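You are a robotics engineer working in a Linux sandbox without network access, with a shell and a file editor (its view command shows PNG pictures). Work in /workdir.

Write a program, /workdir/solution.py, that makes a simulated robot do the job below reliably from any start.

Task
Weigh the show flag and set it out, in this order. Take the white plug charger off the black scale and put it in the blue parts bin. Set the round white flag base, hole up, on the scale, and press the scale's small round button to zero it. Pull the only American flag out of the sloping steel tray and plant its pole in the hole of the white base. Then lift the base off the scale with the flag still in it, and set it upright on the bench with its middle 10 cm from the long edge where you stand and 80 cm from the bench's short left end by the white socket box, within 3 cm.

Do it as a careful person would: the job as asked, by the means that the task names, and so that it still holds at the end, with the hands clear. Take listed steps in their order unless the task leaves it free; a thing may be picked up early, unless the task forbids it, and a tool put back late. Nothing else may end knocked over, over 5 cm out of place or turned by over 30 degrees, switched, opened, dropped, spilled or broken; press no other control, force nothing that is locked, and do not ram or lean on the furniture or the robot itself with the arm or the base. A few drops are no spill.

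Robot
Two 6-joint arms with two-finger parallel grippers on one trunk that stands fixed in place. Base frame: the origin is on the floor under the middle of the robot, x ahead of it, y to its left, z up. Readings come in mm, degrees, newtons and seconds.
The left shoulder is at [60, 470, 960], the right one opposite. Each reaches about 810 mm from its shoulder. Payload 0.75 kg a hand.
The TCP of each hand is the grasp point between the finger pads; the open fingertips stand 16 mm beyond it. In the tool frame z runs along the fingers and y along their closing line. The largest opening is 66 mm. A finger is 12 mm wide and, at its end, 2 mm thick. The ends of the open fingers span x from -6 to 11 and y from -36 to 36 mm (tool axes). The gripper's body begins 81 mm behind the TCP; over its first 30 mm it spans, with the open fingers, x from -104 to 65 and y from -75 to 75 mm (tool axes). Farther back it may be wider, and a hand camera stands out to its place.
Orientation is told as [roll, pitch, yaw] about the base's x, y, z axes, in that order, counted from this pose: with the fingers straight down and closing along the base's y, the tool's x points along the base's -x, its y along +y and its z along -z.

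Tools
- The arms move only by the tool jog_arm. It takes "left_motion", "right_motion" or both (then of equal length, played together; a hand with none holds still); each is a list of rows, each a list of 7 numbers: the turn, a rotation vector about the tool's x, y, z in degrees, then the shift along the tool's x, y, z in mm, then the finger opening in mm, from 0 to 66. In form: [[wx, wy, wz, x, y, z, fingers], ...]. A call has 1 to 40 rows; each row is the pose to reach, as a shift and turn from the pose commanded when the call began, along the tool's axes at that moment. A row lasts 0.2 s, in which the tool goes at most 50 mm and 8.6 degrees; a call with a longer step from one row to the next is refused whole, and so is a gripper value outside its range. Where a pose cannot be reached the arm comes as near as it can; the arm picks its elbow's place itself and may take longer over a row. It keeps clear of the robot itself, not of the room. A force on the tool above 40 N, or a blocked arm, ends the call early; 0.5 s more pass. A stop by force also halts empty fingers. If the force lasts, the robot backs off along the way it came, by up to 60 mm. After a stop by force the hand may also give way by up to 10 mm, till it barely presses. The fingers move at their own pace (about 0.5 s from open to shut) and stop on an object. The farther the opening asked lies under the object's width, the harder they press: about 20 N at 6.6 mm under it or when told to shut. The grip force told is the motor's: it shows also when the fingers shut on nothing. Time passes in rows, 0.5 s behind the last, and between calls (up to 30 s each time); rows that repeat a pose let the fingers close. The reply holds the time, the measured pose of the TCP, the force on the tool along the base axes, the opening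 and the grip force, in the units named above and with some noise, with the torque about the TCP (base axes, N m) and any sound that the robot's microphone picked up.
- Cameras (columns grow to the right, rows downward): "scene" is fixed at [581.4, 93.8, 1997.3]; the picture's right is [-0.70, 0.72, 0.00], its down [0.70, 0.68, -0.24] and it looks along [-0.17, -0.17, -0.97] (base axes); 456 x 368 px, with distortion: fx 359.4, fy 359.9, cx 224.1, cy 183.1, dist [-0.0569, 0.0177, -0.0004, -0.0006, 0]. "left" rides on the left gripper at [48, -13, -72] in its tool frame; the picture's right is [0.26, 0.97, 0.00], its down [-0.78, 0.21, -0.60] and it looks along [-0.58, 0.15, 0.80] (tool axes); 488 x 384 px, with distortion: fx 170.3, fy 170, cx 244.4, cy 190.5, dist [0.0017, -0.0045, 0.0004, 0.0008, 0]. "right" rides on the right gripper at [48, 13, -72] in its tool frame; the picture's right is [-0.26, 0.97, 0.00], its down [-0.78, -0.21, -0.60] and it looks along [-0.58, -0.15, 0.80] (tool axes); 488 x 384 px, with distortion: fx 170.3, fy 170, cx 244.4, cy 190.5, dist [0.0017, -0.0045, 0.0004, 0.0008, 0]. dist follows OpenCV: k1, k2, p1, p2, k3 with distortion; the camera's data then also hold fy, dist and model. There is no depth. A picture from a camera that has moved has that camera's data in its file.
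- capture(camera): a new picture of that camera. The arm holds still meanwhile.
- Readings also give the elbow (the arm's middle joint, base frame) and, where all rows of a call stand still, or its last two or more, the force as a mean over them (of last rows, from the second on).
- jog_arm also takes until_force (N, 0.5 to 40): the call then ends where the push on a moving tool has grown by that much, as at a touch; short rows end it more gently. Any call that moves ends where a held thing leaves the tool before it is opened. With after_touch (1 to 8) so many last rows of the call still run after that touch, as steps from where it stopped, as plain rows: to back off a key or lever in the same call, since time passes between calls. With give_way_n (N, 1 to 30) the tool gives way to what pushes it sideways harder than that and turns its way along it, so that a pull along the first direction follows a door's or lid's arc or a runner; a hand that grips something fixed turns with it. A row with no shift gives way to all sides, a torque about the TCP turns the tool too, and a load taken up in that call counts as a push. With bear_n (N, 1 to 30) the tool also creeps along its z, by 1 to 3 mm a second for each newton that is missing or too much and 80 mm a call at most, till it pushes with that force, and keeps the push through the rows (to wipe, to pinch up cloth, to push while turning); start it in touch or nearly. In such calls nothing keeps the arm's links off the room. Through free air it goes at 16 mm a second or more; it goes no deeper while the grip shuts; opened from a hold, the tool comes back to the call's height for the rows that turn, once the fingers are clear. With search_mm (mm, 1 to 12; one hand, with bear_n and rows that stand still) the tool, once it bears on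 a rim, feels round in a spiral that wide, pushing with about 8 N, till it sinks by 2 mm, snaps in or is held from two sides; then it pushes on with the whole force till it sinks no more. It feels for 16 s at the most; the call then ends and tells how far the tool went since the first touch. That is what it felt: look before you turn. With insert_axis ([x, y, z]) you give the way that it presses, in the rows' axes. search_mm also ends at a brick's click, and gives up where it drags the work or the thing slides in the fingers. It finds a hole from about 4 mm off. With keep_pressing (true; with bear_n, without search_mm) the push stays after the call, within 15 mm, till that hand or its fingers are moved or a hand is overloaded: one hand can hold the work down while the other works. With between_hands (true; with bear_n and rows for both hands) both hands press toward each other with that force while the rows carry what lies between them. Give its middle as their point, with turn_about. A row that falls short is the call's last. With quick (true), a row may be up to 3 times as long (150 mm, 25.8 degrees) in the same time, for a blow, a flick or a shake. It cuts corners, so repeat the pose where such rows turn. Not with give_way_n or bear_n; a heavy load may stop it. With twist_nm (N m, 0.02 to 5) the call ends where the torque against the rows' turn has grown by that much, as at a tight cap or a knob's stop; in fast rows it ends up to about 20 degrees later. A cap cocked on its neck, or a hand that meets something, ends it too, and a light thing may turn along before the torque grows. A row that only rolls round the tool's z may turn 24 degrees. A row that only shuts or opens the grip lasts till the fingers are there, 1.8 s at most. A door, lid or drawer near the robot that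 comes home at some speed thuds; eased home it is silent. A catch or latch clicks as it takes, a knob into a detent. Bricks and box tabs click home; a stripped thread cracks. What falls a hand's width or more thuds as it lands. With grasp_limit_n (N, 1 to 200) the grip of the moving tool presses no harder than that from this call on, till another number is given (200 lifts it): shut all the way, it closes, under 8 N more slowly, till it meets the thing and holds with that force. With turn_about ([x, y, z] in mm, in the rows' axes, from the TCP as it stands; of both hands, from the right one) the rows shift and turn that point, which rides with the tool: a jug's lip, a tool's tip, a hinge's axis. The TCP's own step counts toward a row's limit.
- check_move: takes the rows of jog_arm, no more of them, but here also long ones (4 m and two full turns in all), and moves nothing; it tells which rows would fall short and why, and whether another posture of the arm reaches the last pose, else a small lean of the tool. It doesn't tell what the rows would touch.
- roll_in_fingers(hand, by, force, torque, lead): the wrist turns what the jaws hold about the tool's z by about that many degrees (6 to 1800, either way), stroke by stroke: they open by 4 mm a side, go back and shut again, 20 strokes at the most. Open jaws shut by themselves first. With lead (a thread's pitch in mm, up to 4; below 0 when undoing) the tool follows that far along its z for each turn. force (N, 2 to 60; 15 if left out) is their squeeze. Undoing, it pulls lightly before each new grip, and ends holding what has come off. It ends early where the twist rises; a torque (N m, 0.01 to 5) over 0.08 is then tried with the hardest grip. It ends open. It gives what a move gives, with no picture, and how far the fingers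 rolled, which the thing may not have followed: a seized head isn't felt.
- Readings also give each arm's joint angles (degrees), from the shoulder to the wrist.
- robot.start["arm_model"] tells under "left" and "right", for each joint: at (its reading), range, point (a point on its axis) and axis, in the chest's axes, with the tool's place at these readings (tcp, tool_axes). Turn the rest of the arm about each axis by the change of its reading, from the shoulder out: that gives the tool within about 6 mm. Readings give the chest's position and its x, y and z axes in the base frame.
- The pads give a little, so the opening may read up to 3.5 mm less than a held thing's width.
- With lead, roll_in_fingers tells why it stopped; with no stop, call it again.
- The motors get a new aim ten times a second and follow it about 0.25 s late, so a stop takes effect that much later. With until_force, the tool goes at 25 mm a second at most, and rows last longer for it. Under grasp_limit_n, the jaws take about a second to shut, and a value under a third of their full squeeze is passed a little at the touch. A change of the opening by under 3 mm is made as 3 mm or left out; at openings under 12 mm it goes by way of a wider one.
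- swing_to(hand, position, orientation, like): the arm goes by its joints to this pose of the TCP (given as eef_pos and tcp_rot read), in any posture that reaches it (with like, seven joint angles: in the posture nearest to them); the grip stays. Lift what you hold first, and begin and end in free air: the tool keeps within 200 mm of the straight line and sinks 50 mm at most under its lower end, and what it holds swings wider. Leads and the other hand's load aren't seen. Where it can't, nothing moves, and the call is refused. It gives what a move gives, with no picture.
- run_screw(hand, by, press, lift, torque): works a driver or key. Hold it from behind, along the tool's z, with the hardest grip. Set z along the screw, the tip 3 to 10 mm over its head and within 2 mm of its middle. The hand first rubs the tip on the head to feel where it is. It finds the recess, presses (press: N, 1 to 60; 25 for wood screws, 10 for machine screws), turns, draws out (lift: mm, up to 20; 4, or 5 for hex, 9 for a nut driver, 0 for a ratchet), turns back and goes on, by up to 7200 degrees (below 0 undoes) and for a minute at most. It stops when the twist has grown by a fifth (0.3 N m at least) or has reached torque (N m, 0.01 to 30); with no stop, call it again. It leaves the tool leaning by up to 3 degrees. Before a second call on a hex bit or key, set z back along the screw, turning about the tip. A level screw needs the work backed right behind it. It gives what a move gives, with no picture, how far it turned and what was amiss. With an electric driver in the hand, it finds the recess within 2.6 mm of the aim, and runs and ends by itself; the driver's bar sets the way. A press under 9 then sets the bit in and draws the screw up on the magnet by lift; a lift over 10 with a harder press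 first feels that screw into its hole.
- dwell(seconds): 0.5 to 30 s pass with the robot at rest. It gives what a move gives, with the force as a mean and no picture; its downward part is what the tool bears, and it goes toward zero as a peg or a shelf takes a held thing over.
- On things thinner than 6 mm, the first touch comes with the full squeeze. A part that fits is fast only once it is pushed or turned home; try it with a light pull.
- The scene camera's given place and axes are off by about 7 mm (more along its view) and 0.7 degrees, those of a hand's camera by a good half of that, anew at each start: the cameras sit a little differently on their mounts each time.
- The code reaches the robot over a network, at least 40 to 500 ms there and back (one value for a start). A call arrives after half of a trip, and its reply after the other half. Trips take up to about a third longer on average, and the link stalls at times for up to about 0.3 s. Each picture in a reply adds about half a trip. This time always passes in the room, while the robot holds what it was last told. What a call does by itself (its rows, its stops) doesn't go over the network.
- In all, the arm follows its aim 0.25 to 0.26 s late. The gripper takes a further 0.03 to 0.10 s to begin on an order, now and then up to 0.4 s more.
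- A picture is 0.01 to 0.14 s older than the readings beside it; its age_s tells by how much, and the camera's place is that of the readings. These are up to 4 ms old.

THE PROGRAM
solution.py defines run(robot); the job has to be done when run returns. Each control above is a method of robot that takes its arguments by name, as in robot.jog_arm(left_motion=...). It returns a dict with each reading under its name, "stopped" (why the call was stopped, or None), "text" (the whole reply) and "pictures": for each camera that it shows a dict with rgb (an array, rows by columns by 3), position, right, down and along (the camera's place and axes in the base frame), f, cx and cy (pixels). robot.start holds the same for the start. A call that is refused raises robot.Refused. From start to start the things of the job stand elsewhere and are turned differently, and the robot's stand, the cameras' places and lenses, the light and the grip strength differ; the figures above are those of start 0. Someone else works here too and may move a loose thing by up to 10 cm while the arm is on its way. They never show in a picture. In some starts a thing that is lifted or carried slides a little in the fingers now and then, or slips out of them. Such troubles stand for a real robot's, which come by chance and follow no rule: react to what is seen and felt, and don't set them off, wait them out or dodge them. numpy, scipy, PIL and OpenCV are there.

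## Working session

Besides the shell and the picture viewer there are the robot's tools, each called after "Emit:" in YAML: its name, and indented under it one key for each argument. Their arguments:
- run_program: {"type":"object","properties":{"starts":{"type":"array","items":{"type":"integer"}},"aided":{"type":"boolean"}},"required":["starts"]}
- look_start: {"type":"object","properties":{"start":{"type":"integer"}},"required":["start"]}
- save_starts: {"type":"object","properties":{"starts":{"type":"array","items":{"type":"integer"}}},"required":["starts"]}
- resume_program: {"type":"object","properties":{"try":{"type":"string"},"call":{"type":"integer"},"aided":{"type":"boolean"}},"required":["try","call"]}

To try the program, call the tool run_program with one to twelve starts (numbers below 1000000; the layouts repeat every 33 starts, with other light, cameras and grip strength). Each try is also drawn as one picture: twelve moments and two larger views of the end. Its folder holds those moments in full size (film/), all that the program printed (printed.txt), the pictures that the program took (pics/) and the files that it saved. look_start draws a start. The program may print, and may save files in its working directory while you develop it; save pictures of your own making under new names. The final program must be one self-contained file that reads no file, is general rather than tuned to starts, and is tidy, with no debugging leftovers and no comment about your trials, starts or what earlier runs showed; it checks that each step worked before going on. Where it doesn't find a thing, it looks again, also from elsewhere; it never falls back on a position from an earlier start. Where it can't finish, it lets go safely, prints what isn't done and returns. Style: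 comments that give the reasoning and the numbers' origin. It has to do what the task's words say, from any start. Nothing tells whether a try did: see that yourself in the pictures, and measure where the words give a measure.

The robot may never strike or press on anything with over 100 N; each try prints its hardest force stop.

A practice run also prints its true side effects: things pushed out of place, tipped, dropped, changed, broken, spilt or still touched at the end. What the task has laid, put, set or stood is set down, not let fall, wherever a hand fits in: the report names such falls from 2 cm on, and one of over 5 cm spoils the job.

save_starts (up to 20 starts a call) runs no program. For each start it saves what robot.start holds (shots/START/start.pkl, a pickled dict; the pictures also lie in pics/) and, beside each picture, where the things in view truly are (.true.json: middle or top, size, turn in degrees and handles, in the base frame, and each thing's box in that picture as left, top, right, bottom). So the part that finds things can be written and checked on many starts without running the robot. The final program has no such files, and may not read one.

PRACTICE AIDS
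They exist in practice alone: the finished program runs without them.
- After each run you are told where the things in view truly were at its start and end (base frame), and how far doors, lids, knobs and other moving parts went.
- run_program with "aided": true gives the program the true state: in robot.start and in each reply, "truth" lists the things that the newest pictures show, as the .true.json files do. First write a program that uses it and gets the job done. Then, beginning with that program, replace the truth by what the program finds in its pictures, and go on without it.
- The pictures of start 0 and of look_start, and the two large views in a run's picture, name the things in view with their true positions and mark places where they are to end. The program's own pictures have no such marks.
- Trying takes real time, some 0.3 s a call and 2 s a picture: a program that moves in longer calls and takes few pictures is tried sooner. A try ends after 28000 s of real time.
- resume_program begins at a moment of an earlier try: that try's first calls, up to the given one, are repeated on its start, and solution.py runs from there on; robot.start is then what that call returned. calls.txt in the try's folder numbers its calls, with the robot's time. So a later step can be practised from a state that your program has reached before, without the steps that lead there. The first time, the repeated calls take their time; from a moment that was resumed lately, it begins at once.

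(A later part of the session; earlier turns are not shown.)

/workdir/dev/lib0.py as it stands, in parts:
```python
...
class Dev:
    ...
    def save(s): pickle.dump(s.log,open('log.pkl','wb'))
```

View /workdir/runs/060_start2013/film.png

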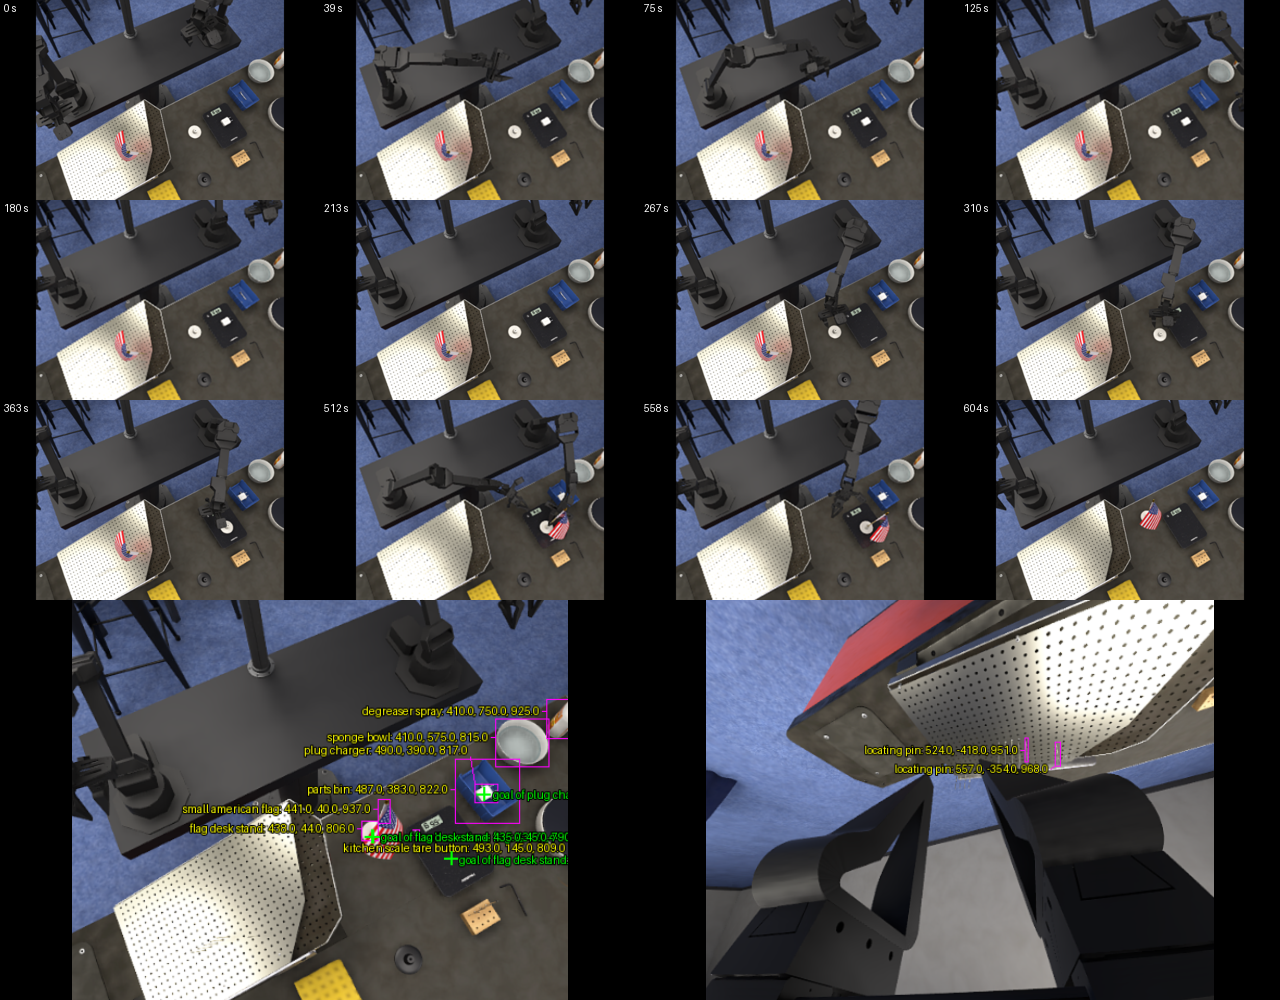

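```bash
cd /workdir && cp solution.py bak/solution_060.py && rm -rf bak/src_060 && cp -r src bak/src_060; for s in 2013 2015; do echo == $s; ls runs/060_start$s; grep -n -i "bear_n\|dwell\|click\|left the tool" runs/060_start$s/calls.txt | cut -c1-200; ls runs/060_start$s/pics | grep png | tr '\n' ' '; done; cat vw.py; sed -n 68,112p runs/060_start2013/calls.txt | cut -c1-170
```

```text
== 2013
calls.txt
film
film.png
pics
printed.txt
solution.py
147:147 362.1 s dwell
220:220 528.4 s dwell
000_left.png 000_right.png 000_scene.png 001_scene.png 007_scene.png 012_right.png 016_right.png 020_right.png 023_right.png 026_right.png 028_right.png 031_right.png 035_right.png 038_right.png 042_right.png 049_left.png 052_left.png 055_left.png 058_left.png 061_left.png 063_left.png 066_left.png 068_left.png 071_left.png 075_left.png 079_scene.png 080_scene.png 083_left.png 087_left.png 089_scene.png 092_left.png 093_scene.png 103_left.png 104_scene.png 111_left.png 112_scene.png 115_left.png 116_scene.png 124_left.png 130_scene.png 132_left.png 134_left.png 139_left.png 140_scene.png 146_left.png 150_left.png 151_scene.png 156_left.png 157_scene.png 160_left.png 161_scene.png 175_left.png 176_scene.png 179_right.png 185_right.png 199_right.png 205_right.png 208_left.png 220_left.png 227_left.png 228_right.png 235_left.png 236_right.png 249_left.png 250_right.png 254_right.png 255_scene.png 264_left.png 265_scene.png 272_left.png 278_left.png == 2015
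calls.txt
film
film.png
pics
printed.txt
solution.py
128:128 318.6 s dwell
174:174 405.7 s dwell
000_left.png 000_right.png 000_scene.png 001_scene.png 007_scene.png 012_right.png 015_right.png 018_right.png 022_right.png 025_right.png 028_right.png 031_right.png 033_right.png 037_right.png 040_right.png 046_left.png 048_left.png 051_left.png 055_left.png 059_left.png 062_left.png 064_left.png 068_left.png 071_left.png 075_left.png 079_scene.png 080_scene.png 082_left.png 085_left.png 088_scene.png 091_left.png 092_scene.png 101_left.png 102_scene.png 109_left.png 110_scene.png 116_right.png 117_scene.png 122_right.png 125_right.png 126_scene.png 134_right.png 135_scene.png 141_left.png 142_scene.png 155_left.png 156_scene.png 159_right.png 165_right.png 177_right.png 181_right.png 188_right.png 189_left.png 199_right.png 200_left.png 205_left.png 206_scene.png 216_left.png 217_scene.png 223_left.png 232_left.png from S import *
import sys,glob
def runv(run):
    d=sorted(glob.glob(f'/workdir/runs/{run}*'))[0]; L=pickle.load(open(d+'/log.pkl','rb')); st=pickle.load(open(d+'/states.pkl','rb')) if glob.glob(d+'/states.pkl') else {}
    V=dict(log_views(L)[3:]); c=Calibration()
    if st: c.errors=list(st.values())[-1]['err']
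    c.place(list(V.values())); return L,V,st,c
if __name__=='__main__':
    L,V,st,c=runv(sys.argv[1]); a,b=int(sys.argv[2]),int(sys.argv[3]); ks=[k for k in V if a<=k<=b]
    sheet([V[k].rgb for k in ks],4,'v/a.png',['%d %s'%(k,V[k].camera) for k in ks])
68 213.2 s capture
69 215.8 s jog_arm
70 221.8 s jog_arm
71 222.2 s capture
72 222.8 s capture
73 225.6 s jog_arm
74 226.9 s jog_arm
75 228.2 s jog_arm
76 230.3 s jog_arm
77 231.8 s jog_arm
78 234.2 s jog_arm
79 236.9 s jog_arm
80 241.2 s jog_arm
81 241.7 s capture
82 242.3 s capture
83 246.2 s jog_arm
84 247.9 s jog_arm
85 249.2 s jog_arm
86 253.6 s jog_arm
87 259.2 s jog_arm
88 259.6 s capture
89 260.2 s capture
90 262.1 s jog_arm
91 266.1 s jog_arm
92 266.5 s capture
93 267.1 s capture
94 269.6 s jog_arm
95 270.9 s jog_arm
96 272.2 s jog_arm
97 274.4 s jog_arm
98 275.7 s jog_arm
99 277.2 s jog_arm
100 279.5 s jog_arm
101 279.9 s capture
102 283.0 s jog_arm
103 284.1 s swing_to
104 285.4 s jog_arm
105 286.5 s jog_arm
106 287.0 s capture
107 289.7 s jog_arm
108 290.1 s capture
109 297.2 s jog_arm
110 297.6 s capture
111 299.6 s jog_arm
112 305.2 s jog_arm
```

```bash
cd /workdir && python - <<'E'
from PIL import Image, ImageDraw
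items=[('2013',n) for n in ('083_left','087_left','092_left','103_left','111_left','160_left','175_left','220_left')]+[('2015',n) for n in ('141_left','155_left','205_left','232_left')]
W,H=488,384
sheet=Image.new('RGB',(4*W,3*H))
for k,(s,n) in enumerate(items):
    im=Image.open(f'runs/060_start{s}/pics/{n}.png').convert('RGB'); ImageDraw.Draw(im).text((4,4),f'{s} {n}',fill=(255,255,0))
    sheet.paste(im,(k%4*W,k//4*H))
sheet.save('v/check060.png')
E
```

```text
(no output)
```

View /workdir/v/check060.png

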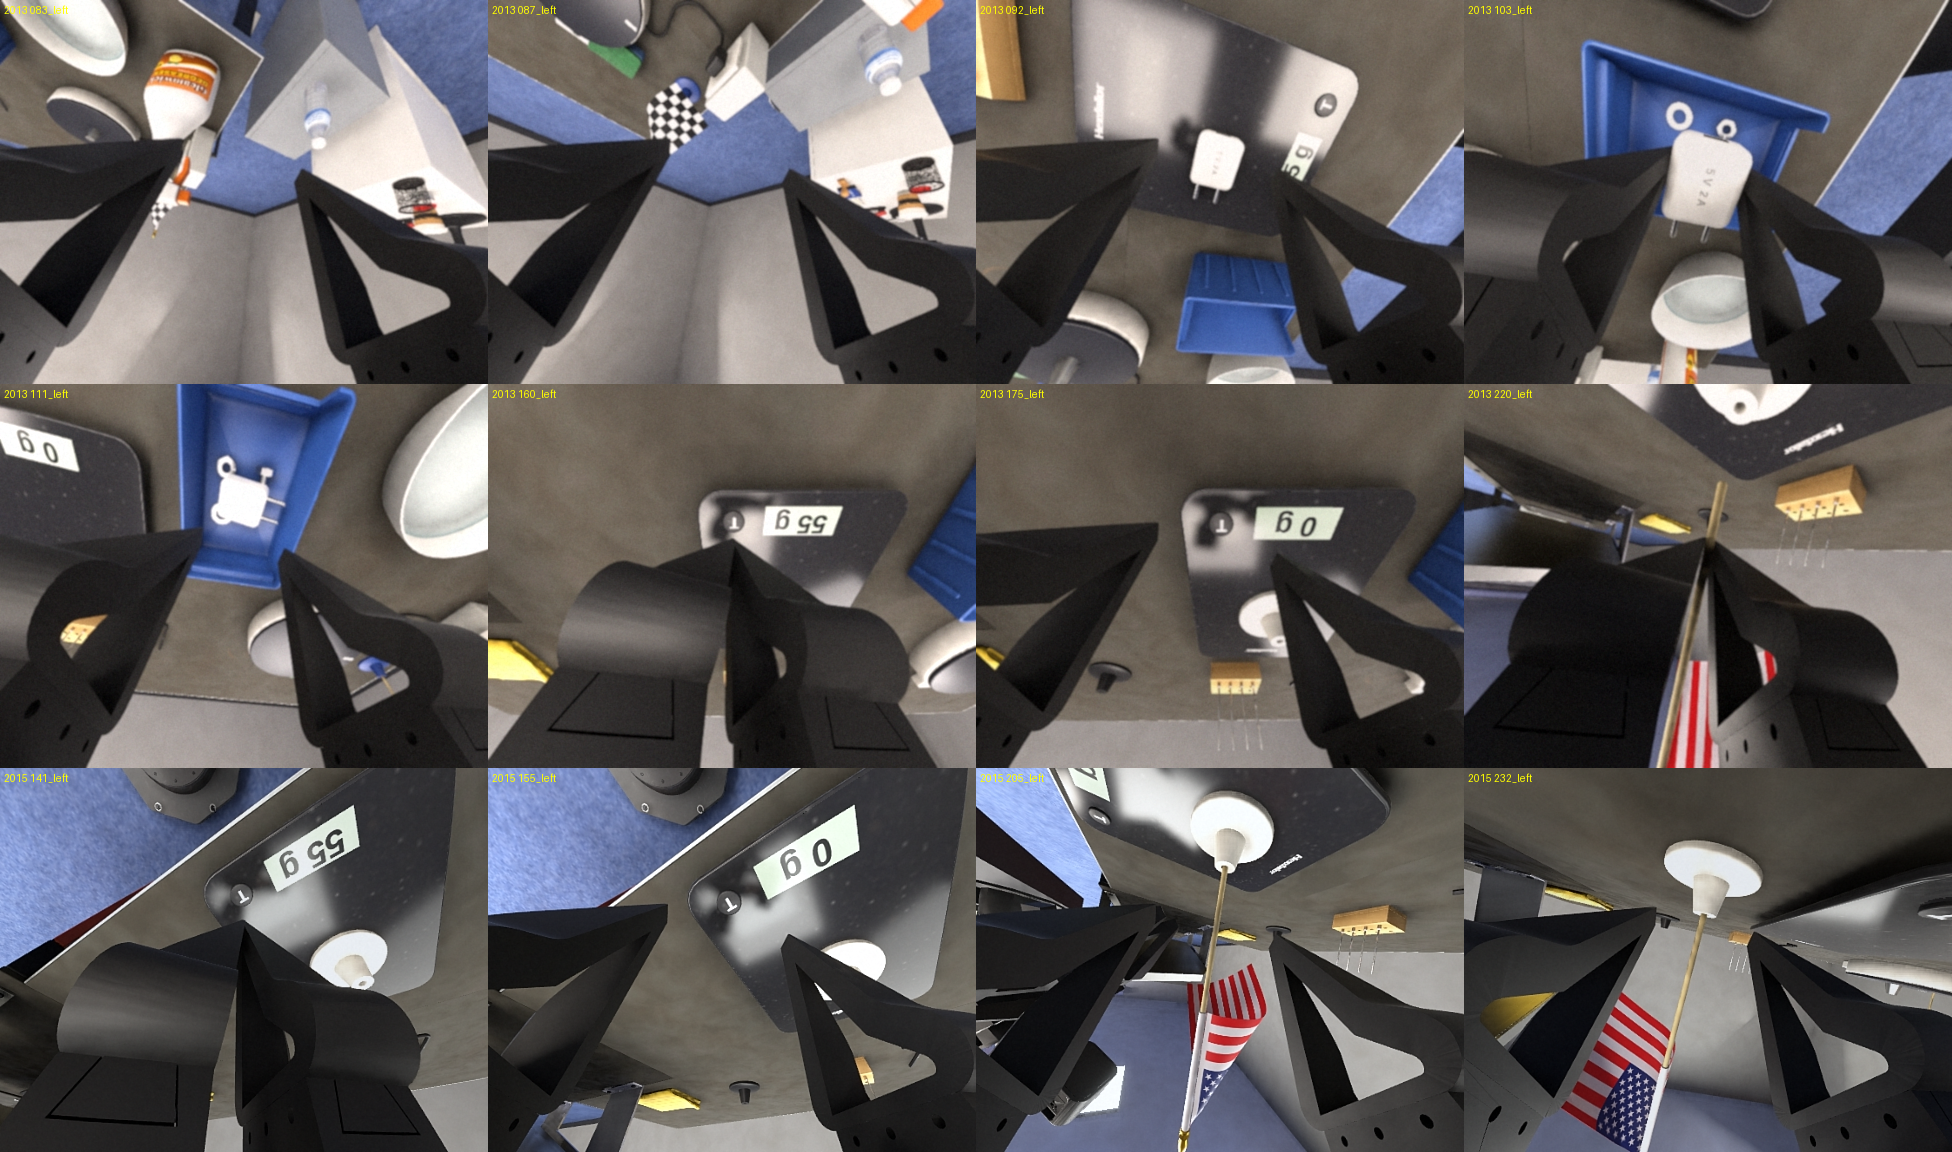

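```bash
cd /workdir && python - <<'E'
from PIL import Image, ImageDraw
items=['115_left','124_left','130_scene','132_left','134_left','139_left','146_left','150_left']
W,H=488,384
sheet=Image.new('RGB',(4*W,2*H))
for k,n in enumerate(items):
    im=Image.open(f'runs/060_start2013/pics/{n}.png').convert('RGB'); ImageDraw.Draw(im).text((4,4),n,fill=(255,255,0))
    sheet.paste(im,(k%4*W,k//4*H))
sheet.save('v/check060b.png')
E
cmp solution.py runs/060_start2013/solution.py && echo "solution.py is the tried one"; grep -n -i "start [0-9]\|trial\|earlier run\|TODO\|debug" solution.py; cat runs/060_start20*/printed.txt | sort | uniq -c
```

```text
solution.py is the tried one
      1 Setback: left arm: stopped in row 7 (left hand): the held thing left the tool; the commanded pose is now the measured one.
     12 The job is done.
```

View /workdir/v/check060b.png

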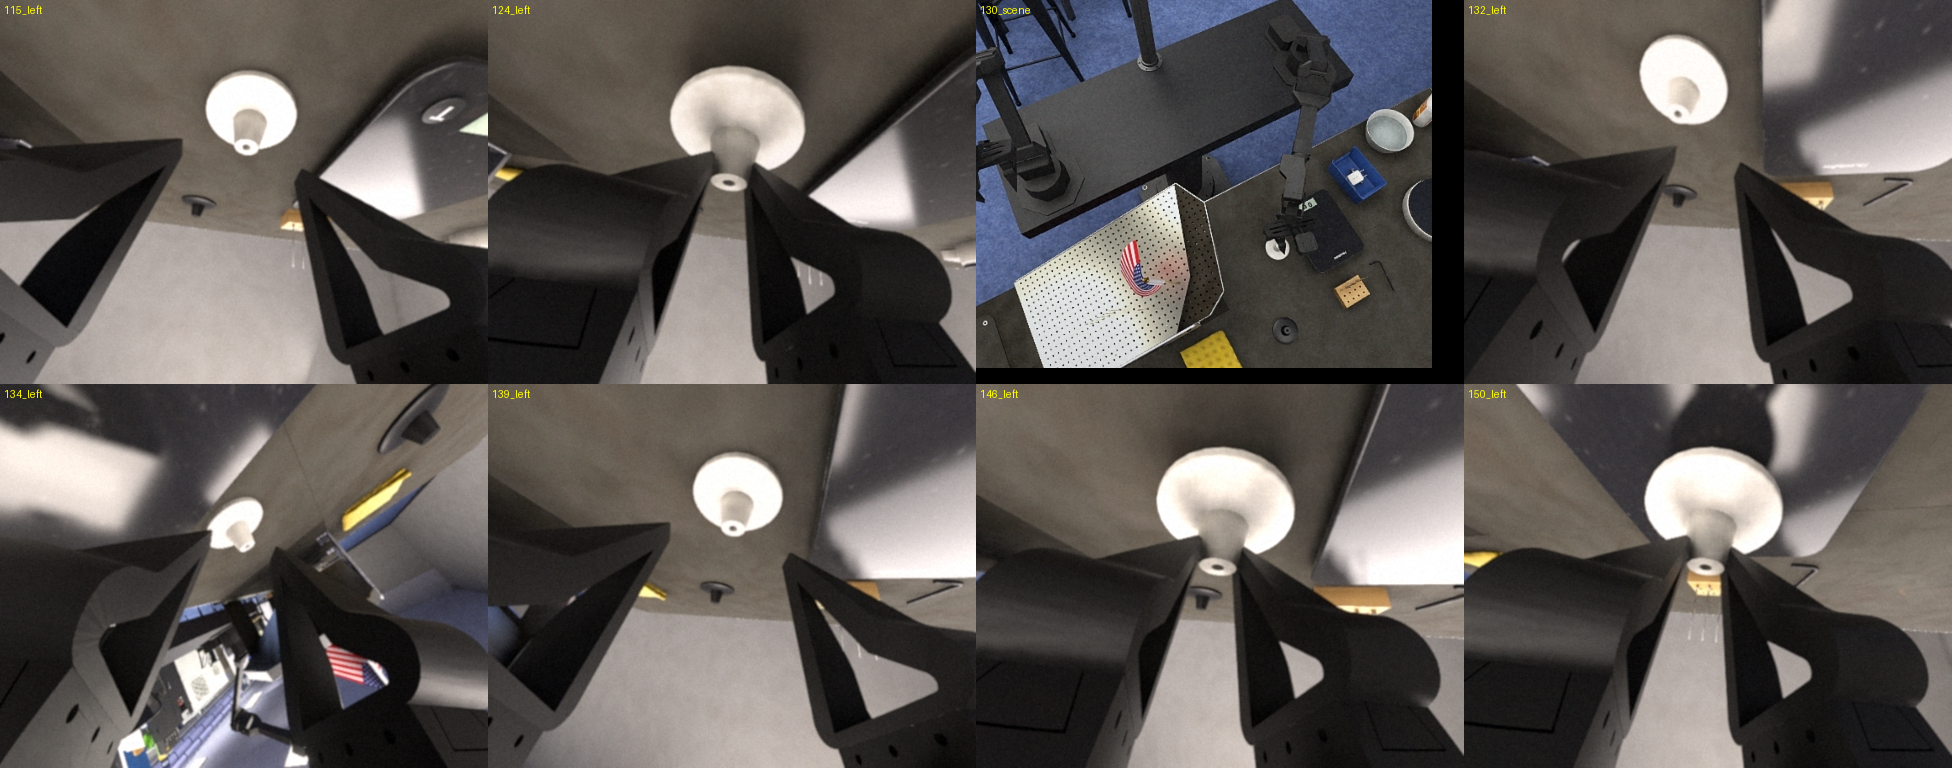

